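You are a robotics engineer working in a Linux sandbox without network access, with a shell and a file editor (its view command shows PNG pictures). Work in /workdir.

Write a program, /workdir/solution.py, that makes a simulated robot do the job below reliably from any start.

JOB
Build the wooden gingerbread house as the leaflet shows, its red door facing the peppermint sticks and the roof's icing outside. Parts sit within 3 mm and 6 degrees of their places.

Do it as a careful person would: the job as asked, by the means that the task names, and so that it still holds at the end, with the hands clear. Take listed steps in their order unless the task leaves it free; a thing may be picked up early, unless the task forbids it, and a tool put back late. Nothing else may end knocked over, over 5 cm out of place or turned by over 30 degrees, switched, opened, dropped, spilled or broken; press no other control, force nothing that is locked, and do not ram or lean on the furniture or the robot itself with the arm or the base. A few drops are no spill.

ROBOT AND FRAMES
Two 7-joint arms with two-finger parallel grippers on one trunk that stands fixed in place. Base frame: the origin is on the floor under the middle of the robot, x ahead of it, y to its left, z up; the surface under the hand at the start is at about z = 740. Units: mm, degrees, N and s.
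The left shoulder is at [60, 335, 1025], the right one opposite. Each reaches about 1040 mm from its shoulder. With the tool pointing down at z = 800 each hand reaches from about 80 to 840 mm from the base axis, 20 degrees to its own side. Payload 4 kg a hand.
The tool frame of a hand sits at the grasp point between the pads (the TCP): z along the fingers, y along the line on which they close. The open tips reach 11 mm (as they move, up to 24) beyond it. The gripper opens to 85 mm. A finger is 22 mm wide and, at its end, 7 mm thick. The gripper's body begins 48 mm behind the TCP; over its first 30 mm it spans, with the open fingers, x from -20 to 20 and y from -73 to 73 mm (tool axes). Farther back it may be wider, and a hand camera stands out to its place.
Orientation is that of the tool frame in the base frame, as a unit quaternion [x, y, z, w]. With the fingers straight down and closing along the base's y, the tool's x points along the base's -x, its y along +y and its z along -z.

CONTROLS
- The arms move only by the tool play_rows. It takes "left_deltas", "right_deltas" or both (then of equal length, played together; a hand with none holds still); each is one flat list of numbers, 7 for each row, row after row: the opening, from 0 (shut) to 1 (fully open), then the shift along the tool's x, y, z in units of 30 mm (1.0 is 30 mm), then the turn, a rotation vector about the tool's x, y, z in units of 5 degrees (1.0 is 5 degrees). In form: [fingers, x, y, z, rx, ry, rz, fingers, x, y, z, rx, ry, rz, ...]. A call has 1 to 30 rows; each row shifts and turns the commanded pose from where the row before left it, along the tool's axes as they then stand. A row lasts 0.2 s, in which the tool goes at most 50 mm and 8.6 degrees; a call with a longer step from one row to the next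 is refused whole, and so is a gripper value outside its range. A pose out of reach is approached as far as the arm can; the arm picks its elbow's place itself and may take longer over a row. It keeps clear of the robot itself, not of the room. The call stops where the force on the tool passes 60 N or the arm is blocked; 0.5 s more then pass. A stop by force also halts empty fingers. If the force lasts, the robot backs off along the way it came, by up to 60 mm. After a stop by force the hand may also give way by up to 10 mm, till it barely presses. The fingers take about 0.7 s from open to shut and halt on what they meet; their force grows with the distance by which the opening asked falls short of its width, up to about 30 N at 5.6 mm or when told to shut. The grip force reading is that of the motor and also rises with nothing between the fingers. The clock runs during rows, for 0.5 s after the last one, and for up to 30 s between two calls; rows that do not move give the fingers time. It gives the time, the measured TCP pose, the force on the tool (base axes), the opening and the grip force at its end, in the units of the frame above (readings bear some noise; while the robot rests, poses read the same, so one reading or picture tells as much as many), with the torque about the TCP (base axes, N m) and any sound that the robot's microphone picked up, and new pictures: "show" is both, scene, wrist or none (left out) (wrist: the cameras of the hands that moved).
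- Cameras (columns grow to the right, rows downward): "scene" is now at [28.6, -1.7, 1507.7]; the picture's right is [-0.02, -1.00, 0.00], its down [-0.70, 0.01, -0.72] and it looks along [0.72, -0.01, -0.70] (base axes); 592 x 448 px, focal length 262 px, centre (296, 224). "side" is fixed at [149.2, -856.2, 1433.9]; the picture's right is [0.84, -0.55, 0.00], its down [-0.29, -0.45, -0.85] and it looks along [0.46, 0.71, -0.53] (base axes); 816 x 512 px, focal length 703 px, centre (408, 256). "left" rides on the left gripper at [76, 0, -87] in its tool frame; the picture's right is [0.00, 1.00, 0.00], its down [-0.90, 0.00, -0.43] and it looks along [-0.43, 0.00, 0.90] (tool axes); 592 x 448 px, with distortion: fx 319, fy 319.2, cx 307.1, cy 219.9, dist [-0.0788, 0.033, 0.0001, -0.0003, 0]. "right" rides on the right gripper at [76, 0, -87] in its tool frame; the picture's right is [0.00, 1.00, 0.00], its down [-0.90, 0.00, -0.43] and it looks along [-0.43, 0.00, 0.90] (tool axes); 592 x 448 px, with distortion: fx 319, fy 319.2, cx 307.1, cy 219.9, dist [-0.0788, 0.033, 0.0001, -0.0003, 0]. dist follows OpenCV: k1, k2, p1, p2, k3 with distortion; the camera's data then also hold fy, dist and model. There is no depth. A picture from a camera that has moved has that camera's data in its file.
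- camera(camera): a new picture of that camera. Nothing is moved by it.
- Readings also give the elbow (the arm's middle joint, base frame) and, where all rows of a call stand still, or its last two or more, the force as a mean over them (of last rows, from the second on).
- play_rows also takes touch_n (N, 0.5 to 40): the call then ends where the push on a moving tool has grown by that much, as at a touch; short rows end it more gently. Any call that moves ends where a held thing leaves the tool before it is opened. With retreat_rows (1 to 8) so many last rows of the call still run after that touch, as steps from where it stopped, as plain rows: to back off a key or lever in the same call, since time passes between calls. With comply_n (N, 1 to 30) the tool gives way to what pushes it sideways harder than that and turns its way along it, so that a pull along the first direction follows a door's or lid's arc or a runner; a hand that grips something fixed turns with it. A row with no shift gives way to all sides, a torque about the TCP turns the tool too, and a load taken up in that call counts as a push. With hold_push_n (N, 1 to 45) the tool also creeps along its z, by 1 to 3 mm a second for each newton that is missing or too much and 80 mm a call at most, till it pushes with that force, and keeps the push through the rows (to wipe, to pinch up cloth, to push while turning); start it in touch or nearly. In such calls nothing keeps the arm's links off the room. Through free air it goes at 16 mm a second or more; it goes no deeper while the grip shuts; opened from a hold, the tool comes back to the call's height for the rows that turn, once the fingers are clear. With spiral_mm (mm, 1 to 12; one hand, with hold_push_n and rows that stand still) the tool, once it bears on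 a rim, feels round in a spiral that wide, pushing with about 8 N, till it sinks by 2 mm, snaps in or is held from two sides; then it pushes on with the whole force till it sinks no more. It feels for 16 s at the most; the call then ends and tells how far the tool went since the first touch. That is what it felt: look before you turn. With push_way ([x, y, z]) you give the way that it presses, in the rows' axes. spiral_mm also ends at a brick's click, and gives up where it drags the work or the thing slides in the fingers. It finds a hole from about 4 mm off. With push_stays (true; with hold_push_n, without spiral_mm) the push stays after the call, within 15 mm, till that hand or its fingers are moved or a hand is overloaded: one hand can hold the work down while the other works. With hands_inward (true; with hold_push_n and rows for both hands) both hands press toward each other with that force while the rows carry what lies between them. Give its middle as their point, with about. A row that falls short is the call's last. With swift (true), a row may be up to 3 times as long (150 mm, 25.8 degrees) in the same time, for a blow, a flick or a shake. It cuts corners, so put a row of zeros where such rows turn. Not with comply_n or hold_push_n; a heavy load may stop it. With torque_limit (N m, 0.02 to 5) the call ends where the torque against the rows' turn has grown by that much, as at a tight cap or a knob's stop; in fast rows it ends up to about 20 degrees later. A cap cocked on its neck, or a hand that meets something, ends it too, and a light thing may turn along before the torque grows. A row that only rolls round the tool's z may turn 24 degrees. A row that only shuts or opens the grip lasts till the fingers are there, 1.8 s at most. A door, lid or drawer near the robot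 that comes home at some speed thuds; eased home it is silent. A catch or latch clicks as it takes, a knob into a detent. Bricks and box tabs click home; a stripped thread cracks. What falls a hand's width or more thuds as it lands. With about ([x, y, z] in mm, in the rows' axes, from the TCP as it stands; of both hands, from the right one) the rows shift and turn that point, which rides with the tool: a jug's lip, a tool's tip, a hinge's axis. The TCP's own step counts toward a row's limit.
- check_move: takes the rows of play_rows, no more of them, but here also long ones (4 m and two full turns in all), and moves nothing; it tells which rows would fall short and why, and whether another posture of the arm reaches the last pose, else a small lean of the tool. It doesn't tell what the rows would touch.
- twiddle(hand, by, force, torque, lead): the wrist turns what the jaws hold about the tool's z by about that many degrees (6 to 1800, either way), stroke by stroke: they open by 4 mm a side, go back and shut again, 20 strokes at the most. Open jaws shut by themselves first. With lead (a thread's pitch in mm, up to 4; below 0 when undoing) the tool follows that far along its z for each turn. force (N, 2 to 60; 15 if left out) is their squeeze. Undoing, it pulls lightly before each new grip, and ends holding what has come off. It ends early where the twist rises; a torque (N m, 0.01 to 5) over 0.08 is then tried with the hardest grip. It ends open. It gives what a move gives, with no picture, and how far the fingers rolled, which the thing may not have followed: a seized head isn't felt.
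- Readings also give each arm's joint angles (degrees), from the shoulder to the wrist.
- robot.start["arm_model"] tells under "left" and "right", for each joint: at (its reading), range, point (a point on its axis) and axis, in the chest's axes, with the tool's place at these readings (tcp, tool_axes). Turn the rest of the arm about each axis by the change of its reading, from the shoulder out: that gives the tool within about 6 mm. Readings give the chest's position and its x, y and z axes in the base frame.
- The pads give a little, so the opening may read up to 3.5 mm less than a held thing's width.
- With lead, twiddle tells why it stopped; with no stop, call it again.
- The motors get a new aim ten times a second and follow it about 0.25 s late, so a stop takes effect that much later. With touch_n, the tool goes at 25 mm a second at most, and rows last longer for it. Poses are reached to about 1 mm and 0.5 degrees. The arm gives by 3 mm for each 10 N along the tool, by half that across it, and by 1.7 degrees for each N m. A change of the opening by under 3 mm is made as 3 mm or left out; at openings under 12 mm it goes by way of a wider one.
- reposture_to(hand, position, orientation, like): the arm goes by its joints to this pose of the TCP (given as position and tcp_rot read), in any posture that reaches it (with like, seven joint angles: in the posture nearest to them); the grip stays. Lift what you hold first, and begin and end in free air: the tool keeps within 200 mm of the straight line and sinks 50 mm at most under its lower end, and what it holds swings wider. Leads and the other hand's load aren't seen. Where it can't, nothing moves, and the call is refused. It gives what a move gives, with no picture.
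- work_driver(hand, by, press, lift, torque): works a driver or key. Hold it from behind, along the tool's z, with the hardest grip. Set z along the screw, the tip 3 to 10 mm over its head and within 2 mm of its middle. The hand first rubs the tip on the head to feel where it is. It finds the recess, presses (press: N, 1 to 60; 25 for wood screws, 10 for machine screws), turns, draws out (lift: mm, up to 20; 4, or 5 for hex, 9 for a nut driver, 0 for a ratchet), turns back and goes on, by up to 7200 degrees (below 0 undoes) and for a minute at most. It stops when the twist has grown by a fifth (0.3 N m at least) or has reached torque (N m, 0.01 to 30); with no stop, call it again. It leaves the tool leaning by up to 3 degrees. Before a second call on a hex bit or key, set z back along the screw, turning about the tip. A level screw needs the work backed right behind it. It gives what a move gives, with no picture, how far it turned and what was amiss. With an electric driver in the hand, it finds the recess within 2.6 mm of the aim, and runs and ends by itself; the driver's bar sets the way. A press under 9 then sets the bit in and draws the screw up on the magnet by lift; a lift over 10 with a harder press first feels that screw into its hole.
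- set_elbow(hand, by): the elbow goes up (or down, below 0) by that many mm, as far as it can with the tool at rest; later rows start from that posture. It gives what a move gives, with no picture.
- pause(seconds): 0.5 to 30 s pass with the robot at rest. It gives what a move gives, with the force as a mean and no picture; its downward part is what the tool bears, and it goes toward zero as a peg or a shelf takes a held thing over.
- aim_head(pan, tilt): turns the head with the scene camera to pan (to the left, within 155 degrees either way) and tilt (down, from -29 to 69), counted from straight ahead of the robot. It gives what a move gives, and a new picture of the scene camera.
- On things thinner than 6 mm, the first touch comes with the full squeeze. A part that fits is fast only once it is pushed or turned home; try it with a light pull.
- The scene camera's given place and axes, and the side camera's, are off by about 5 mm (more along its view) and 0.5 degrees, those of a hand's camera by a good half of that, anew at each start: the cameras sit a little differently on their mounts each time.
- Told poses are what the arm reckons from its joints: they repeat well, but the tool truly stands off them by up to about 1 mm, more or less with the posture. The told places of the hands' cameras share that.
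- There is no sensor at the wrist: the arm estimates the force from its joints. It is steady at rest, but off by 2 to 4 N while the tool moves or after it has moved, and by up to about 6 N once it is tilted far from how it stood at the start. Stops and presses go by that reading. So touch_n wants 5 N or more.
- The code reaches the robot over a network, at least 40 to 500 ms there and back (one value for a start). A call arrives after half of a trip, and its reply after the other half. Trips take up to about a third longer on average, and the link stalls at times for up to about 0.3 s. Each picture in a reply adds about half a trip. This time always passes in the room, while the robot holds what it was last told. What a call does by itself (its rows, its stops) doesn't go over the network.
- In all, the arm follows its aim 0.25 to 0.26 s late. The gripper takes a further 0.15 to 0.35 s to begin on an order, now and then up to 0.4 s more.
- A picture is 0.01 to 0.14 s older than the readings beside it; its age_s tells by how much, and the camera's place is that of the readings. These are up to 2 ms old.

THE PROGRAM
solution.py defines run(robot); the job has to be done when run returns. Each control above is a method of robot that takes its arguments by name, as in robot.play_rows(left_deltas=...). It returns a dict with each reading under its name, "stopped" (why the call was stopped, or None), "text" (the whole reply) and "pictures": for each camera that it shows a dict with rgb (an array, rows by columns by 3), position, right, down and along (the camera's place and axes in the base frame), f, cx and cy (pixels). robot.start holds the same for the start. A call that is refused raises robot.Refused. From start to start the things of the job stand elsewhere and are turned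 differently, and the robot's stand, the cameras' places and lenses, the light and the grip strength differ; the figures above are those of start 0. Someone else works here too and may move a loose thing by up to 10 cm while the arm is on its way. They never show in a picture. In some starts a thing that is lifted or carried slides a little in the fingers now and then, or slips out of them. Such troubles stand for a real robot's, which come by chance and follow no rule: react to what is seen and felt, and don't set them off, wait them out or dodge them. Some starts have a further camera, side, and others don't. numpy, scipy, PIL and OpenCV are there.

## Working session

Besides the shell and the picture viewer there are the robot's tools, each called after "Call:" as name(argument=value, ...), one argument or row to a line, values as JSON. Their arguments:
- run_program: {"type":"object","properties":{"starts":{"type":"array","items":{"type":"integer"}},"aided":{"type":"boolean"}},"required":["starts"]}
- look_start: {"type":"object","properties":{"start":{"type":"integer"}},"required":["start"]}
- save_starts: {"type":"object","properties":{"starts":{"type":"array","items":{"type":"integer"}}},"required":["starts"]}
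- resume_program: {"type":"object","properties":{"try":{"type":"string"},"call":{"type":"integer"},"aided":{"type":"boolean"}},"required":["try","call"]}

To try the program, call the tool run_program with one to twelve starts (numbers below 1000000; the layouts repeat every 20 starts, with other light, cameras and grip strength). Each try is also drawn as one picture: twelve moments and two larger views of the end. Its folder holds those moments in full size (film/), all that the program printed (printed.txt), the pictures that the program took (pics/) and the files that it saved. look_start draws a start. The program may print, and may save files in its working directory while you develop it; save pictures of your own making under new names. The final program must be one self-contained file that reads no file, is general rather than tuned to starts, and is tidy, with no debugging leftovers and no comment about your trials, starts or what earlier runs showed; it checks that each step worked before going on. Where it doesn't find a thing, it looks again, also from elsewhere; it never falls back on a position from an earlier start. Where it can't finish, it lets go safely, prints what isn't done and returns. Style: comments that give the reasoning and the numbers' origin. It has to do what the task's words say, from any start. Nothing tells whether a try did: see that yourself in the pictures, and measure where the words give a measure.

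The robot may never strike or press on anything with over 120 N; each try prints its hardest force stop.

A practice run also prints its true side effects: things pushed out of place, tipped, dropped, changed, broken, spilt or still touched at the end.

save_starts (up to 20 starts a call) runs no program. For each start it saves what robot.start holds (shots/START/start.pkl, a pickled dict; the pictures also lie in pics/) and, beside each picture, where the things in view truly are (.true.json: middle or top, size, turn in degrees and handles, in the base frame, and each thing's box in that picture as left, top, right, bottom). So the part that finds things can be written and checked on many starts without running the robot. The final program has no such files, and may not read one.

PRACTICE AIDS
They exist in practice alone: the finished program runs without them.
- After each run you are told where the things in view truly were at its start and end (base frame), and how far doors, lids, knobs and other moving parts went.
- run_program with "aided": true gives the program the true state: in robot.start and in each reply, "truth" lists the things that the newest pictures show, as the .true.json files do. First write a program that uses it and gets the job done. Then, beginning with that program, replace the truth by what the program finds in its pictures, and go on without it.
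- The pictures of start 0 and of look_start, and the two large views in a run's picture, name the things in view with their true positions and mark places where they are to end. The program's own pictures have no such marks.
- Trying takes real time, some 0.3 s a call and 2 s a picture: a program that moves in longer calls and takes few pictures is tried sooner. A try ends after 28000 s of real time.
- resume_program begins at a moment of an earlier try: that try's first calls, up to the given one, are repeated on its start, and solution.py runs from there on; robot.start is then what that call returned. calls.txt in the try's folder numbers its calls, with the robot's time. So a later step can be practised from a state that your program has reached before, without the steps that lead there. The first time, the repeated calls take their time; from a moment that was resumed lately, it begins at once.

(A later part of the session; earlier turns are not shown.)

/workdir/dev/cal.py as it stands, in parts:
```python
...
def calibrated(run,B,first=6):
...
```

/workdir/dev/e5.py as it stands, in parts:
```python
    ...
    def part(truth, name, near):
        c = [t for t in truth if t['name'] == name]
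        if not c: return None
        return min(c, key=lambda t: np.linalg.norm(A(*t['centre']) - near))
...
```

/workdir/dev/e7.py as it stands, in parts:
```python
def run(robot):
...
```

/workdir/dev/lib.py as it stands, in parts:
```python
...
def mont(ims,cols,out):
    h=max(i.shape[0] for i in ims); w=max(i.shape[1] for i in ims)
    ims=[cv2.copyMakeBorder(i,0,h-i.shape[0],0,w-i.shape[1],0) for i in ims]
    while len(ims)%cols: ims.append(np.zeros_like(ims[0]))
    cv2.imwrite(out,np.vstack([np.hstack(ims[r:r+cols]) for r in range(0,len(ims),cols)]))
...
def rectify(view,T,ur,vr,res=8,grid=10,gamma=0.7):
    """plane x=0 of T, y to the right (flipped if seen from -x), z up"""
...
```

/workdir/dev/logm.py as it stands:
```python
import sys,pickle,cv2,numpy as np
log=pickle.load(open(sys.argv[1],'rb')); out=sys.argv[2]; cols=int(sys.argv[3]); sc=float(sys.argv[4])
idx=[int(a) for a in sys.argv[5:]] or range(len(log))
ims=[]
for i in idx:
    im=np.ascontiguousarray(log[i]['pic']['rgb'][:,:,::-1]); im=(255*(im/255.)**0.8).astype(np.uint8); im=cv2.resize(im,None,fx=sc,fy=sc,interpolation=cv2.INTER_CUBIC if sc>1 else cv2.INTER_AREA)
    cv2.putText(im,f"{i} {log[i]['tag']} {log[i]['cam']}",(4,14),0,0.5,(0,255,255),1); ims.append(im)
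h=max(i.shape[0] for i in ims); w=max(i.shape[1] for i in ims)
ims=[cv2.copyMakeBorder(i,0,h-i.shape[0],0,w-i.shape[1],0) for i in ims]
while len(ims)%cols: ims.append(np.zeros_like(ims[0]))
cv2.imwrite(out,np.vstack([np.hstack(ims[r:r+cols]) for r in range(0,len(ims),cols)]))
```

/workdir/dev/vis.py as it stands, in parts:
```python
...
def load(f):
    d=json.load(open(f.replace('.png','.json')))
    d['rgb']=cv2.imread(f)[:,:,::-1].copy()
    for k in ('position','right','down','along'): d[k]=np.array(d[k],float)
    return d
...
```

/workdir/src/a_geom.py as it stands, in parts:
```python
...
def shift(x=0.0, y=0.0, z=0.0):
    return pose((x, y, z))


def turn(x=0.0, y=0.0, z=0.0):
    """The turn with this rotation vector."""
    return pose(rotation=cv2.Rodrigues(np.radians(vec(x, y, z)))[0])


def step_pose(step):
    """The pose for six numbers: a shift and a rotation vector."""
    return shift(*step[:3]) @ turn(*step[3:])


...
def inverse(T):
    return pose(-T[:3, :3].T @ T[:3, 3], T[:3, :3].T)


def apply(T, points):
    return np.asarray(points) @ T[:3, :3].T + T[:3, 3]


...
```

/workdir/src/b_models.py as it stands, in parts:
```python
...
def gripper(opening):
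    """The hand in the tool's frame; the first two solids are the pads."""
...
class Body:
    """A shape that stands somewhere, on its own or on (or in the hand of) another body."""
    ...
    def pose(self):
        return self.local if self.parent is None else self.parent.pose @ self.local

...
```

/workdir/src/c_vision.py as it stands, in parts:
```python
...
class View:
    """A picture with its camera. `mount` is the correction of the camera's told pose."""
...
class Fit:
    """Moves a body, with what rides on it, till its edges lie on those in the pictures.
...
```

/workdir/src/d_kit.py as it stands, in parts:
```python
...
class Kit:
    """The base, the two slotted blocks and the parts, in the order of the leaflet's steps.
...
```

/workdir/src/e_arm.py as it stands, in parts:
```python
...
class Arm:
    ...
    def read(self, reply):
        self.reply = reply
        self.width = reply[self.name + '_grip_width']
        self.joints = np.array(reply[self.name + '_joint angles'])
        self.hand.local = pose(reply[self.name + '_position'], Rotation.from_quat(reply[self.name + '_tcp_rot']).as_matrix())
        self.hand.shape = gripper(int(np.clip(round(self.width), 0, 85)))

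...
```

View /workdir/v/a.png

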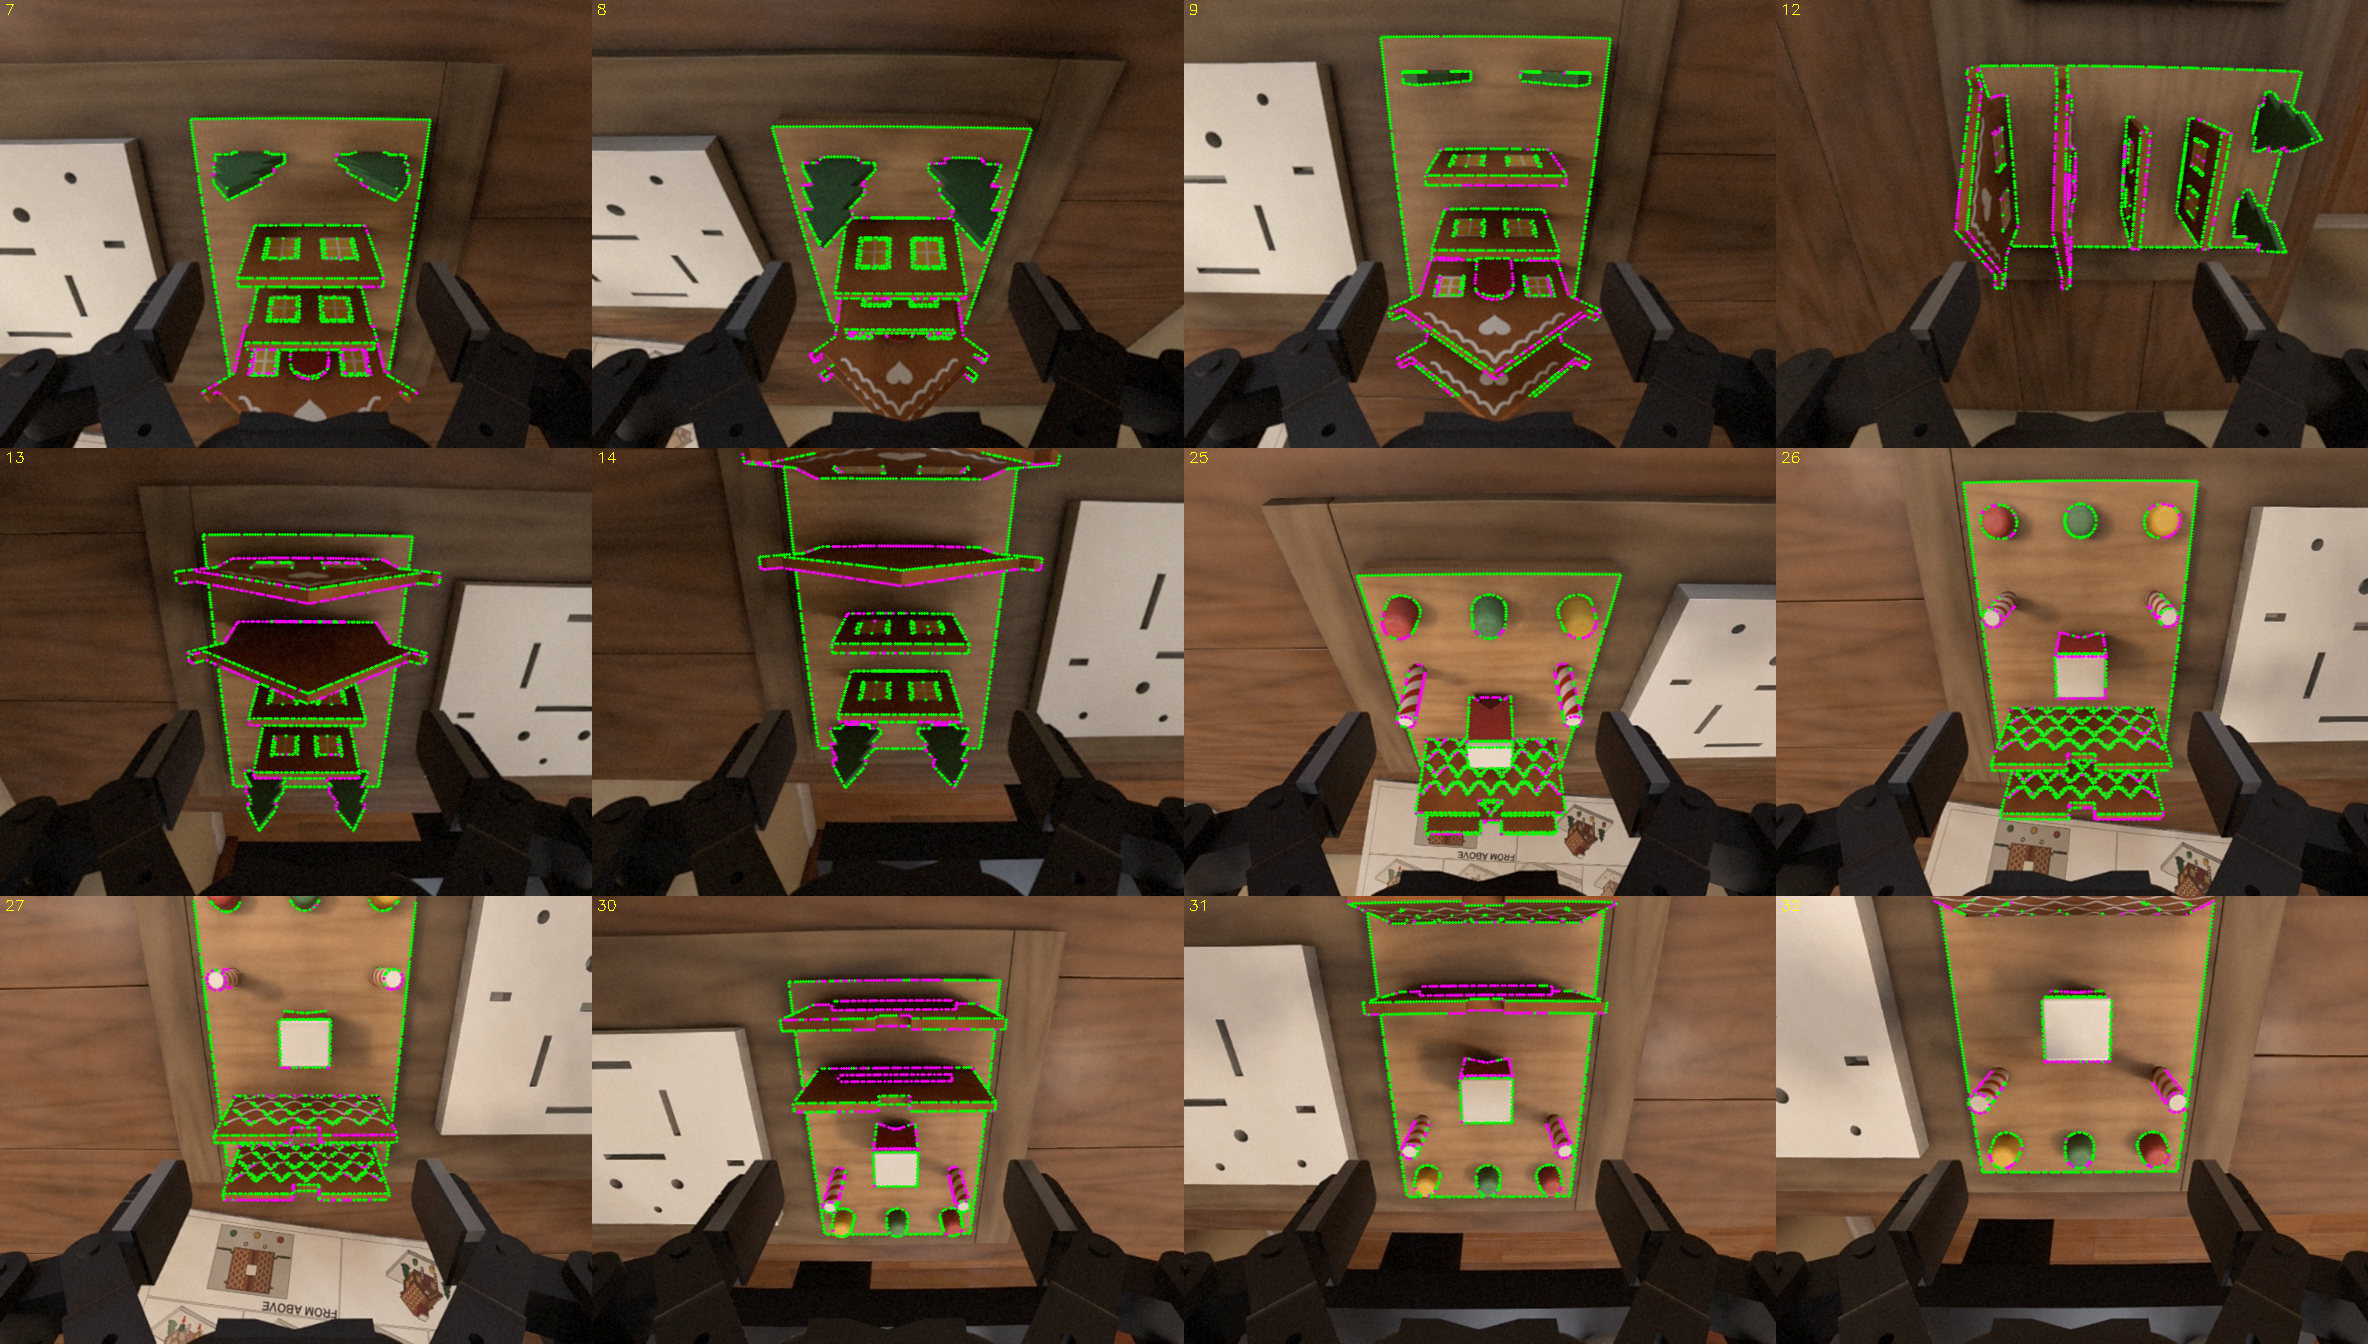

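```bash
cd /workdir; cat > dev/t7.py <<'E'
exec(open('dev/cal.py').read())
for r in ('004_start0','005_start0'):
    log=pickle.load(open(f'runs/{r}/log.pkl','rb'))
    print(r,[(i,l['tag'],l['cam']) for i,l in enumerate(log)])
E
python dev/t7.py; python dev/logm.py runs/005_start0/log.pkl v/a.png 4 0.8
```

```text
004_start0 [(0, 'door open', 'left'), (1, 'door shut', 'left'), (2, 'door a', 'right'), (3, 'door held', 'left'), (4, 'door edge', 'right'), (5, 'door b', 'right'), (6, 'win open', 'left'), (7, 'win shut', 'left'), (8, 'win a', 'right'), (9, 'win held', 'left'), (10, 'win edge', 'right'), (11, 'win b', 'right'), (12, 'wall open', 'left'), (13, 'wall shut', 'left'), (14, 'wall a', 'right'), (15, 'wall held', 'left'), (16, 'wall edge', 'right'), (17, 'wall b', 'right'), (18, 'tree open', 'left'), (19, 'tree shut', 'left'), (20, 'tree a', 'right'), (21, 'tree held', 'left'), (22, 'tree edge', 'right'), (23, 'tree b', 'right')]
005_start0 [(0, 'roof open', 'right'), (1, 'roof shut', 'right'), (2, 'roof a', 'left'), (3, 'roof held', 'right'), (4, 'roof edge', 'left'), (5, 'roof b45', 'left'), (6, 'roof b', 'left'), (7, 'chim open', 'right'), (8, 'chim shut', 'right'), (9, 'chim a', 'left'), (10, 'chim held', 'right'), (11, 'chim edge', 'left'), (12, 'chim b45', 'left'), (13, 'chim b', 'left'), (14, 'stick open', 'right'), (15, 'stick shut', 'right'), (16, 'stick a', 'left'), (17, 'stick held', 'right'), (18, 'stick edge', 'left'), (19, 'gum open', 'right'), (20, 'gum shut', 'right'), (21, 'gum a', 'left'), (22, 'gum held', 'right'), (23, 'gum edge', 'left')]
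```

View /workdir/v/a.png

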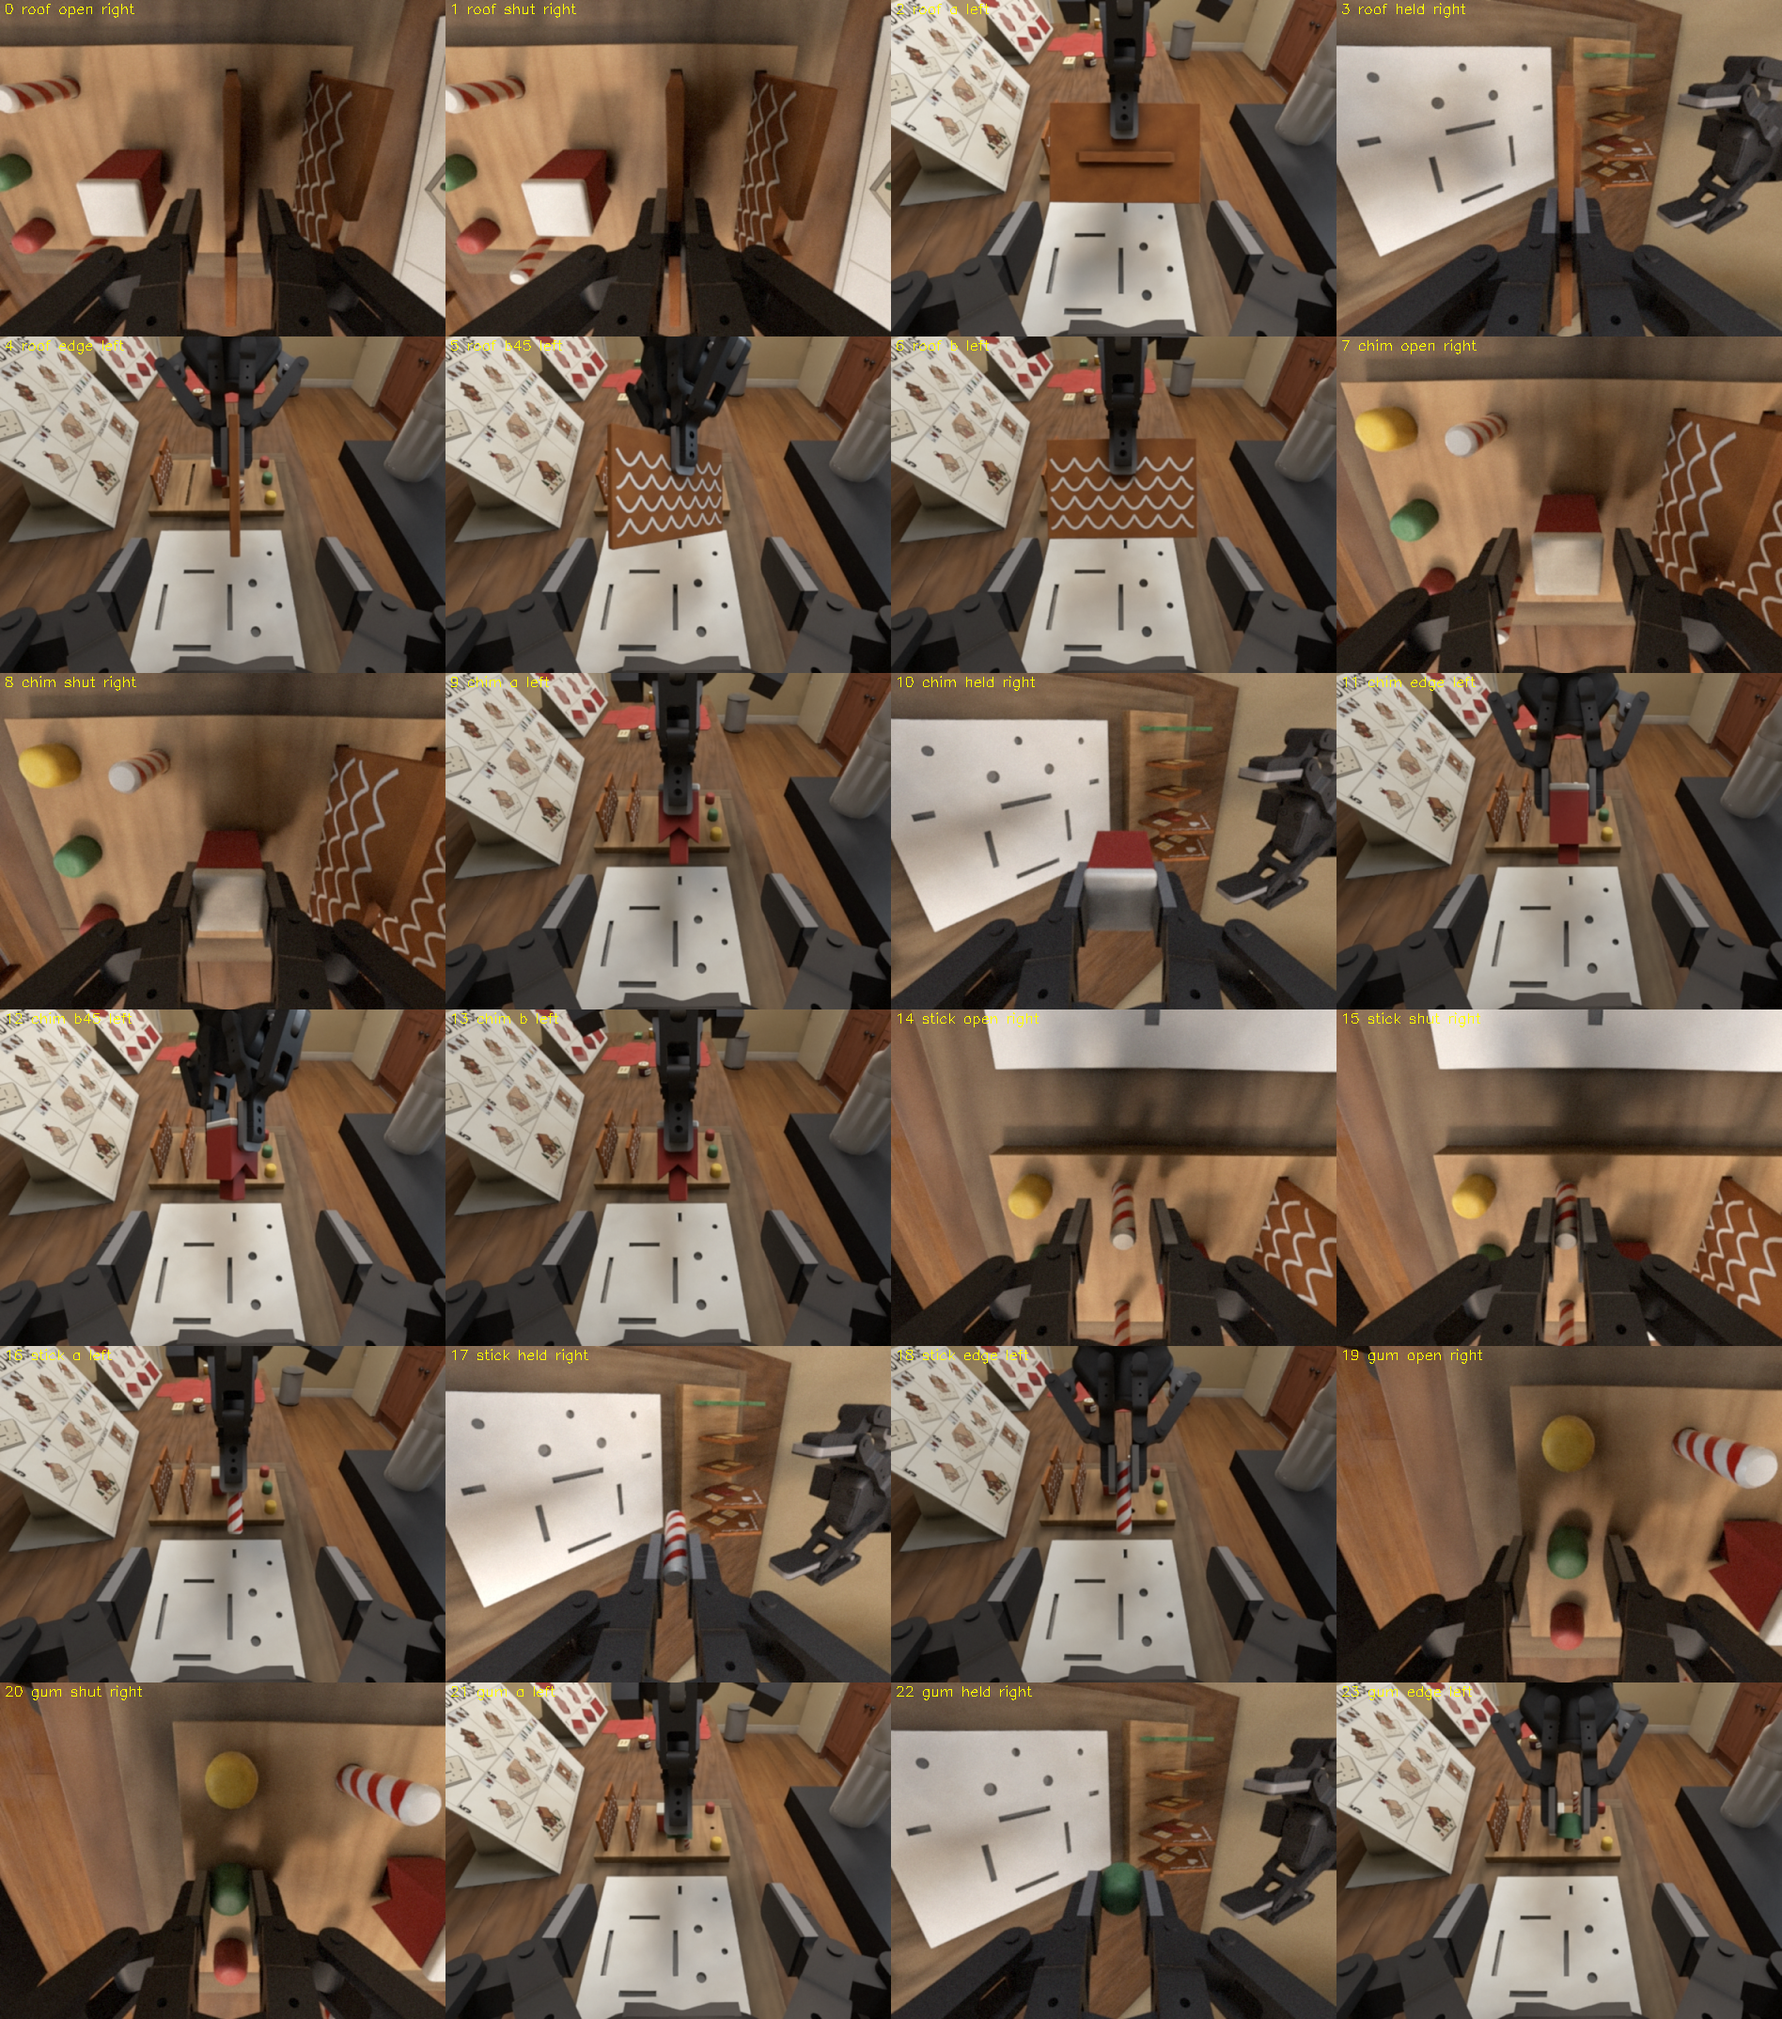

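```bash
cd /workdir; cat > dev/t8.py <<'E'
exec(open('dev/cal.py').read())
import sys
mounts={'left':step_pose([-1.39,1.3,-0.3,0,-.05,.17]),'right':step_pose([1.13,1.94,4.46,.44,-.18,.03])}
def heldviews(run,items):
    log=pickle.load(open(f'runs/{run}/log.pkl','rb')); out=[]
    for name,shut,idx in items:
        for i in idx:
            kit=Kit(shift(499,0,774)); part=[p for p in kit.parts if p.name==name][0]
            h='L' if run.startswith('004') else 'R'
            rel=inverse(pose(*log[shut][h][:2]))@part.pose
            hands={k:Body('hand',gripper(round(log[i][k][2])),pose(*log[i][k][:2])) for k in 'LR'}
            part.parent=hands[h]; part.local=rel
            v=View(log[i]['pic'],mounts[log[i]['cam']]); sc=kit.bodies+list(hands.values())
            f=Fit(part,[v],sc,(3,3,5,1,1,1),frame=part.pose@shift(z=40),reaches=(14,8,4,3))
            out.append((v,part,f,sc))
            print(name,i,f.step,round(f.match,2),f.count)
    return out
def overlay(v,part,ur,vr,res,side=None):
    eye=apply(inverse(part.pose),v.pose[:3,3]); x=3*np.sign(eye[0]) if side is None else side*np.sign(eye[0])
    im=rectify(v,part.pose@shift(x),ur,vr,res)
    for piece in (*part.shape.solids,*part.shape.prints):
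        for a,b in piece.lines:
            if abs(a[0]-x)<.01 and abs(b[0]-x)<.01:
                cv2.line(im,*[(int(round((p[1]-ur[0])*res*16)),int(round((vr[1]-p[2])*res*16))) for p in (a,b)],(0,255,0),1,cv2.LINE_AA,4)
    return im
if __name__=='__main__':
    H=heldviews('004_start0',[('door gable',1,(2,5)),('window gable',7,(8,11)),('left wall',13,(14,)),('left tree',19,(20,))])
    mont([overlay(v,p,(-80,80),(-15,122),6) for v,p,f,sc in H[:4]],2,'v/a.png')
    mont([overlay(v,p,(-45,45),(-15,75),9) for v,p,f,sc in H[4:]],2,'v/b.png')
E
python dev/t8.py
```

```text
door gable 2 [-6.28  1.19 -0.48 -0.29  0.89  0.4 ] 0.72 199
door gable 5 [ 5.02 -0.36 -5.3   0.08  0.34  0.3 ] 0.58 426
window gable 8 [-5.5   0.94  0.01 -0.21  1.18 -0.07] 0.62 388
window gable 11 [ 5.23 -0.63  0.33  0.11 -0.71 -0.49] 0.67 383
left wall 14 [-3.04  0.85  0.7  -0.03  1.25 -0.55] 0.78 273
left tree 20 [-1.43  5.49 -3.17  0.45  0.13 -0.01] 0.03 141
```

View /workdir/v/a.png

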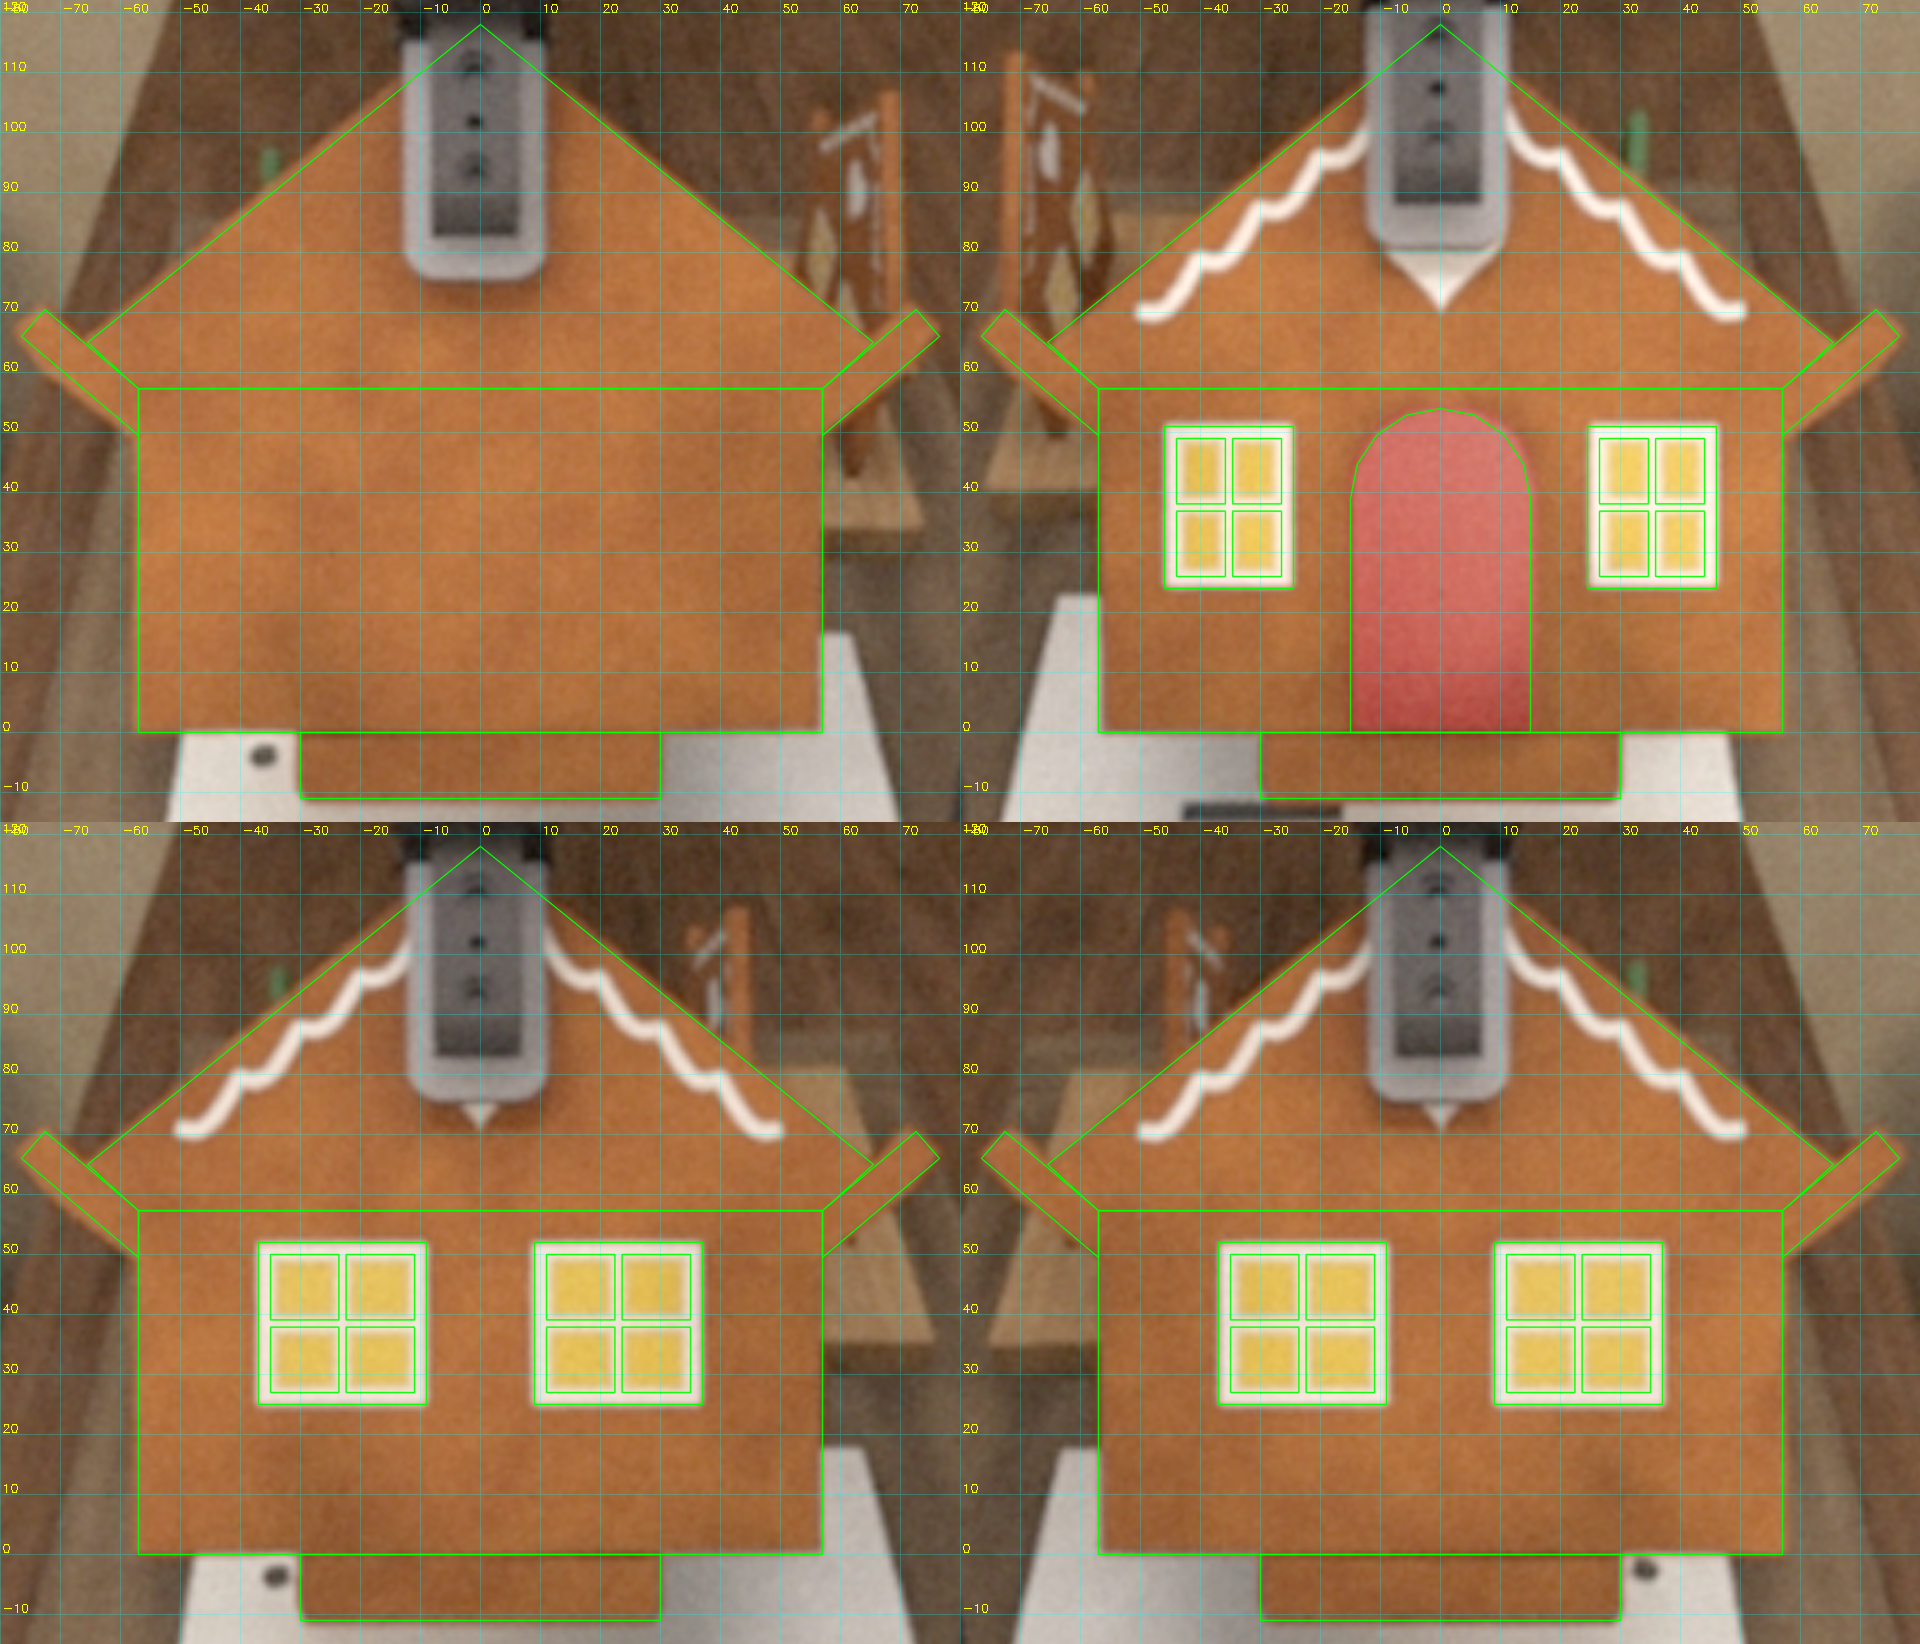

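```bash
cd /workdir; cat > dev/t9.py <<'E'
__name__='x'
exec(open('dev/t8.py').read())
H=heldviews('004_start0',[('left wall',13,(14,)),('right tree',19,(20,))])
ims=[overlay(v,p,(-45,45),(-15,75),7) for v,p,f,sc in H]
H=heldviews('005_start0',[('right roof panel',1,(2,6)),('chimney',8,(9,11)),('left stick',15,(18,)),('green gumdrop',20,(23,))])
ims+=[overlay(v,p,(-66,66),(-15,75),7) for v,p,f,sc in H[:2]]
mont(ims,2,'v/a.png')
ims=[overlay(H[2][0],H[2][1],(-22,22),(-15,58),10,15.5)]
for (v,p,f,sc),x in zip(H[3:],(16.5,0,0)):
    T=p.pose@turn(z=90); eye=apply(inverse(T),v.pose[:3,3]); print(eye)
    ims.append(rectify(v,T@shift(x*np.sign(eye[0])),(-22,22),(-15,58),10,grid=5))
run,B=RUNS[2]; V=calibrated(run,B); kit=Kit(shift(*B,774))
ims.append(rectify(V[8],kit.parts[1].pose@shift(-3),(-30,30),(60,122),10,grid=5))
ims.append(rectify(V[8],kit.parts[9].pose@shift(-3),(-30,30),(-3,75),9,grid=5))
ims.append(rectify(V[25],kit.parts[7].pose,(-22,22),(-15,58),10,grid=5))
ims.append(rectify(V[25],kit.parts[8].pose,(-22,22),(-15,58),10,grid=5))
mont(ims,4,'v/b.png')
E
python dev/t9.py
```

```text
left wall 14 [-3.04  0.85  0.7  -0.03  1.25 -0.55] 0.78 273
right tree 20 [-2.51  0.63  0.95  0.06  0.26 -0.01] 0.59 98
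right roof panel 2 [-2.57  0.32  1.61  0.11  0.35 -0.04] 0.87 195
right roof panel 6 [ 4.71  2.33  3.34 -0.1   1.31  0.06] 0.96 816
chimney 9 [-9.18  0.28  2.91  0.2  -1.34 -0.43] 0.72 115
chimney 11 [ 0.09 -2.14  1.87  0.32 -0.3  -0.03] 0.78 103
left stick 18 [ 0.53 -0.68  2.19  0.02  0.15 -0.  ] 0.48 42
green gumdrop 23 [ 0.74 -0.95  2.29 -0.14 -0.34  0.02] 0.5 34
[202.22  -2.18  11.  ]
[199.14  -1.11   8.98]
[201.56  -2.22  -6.9 ]
```

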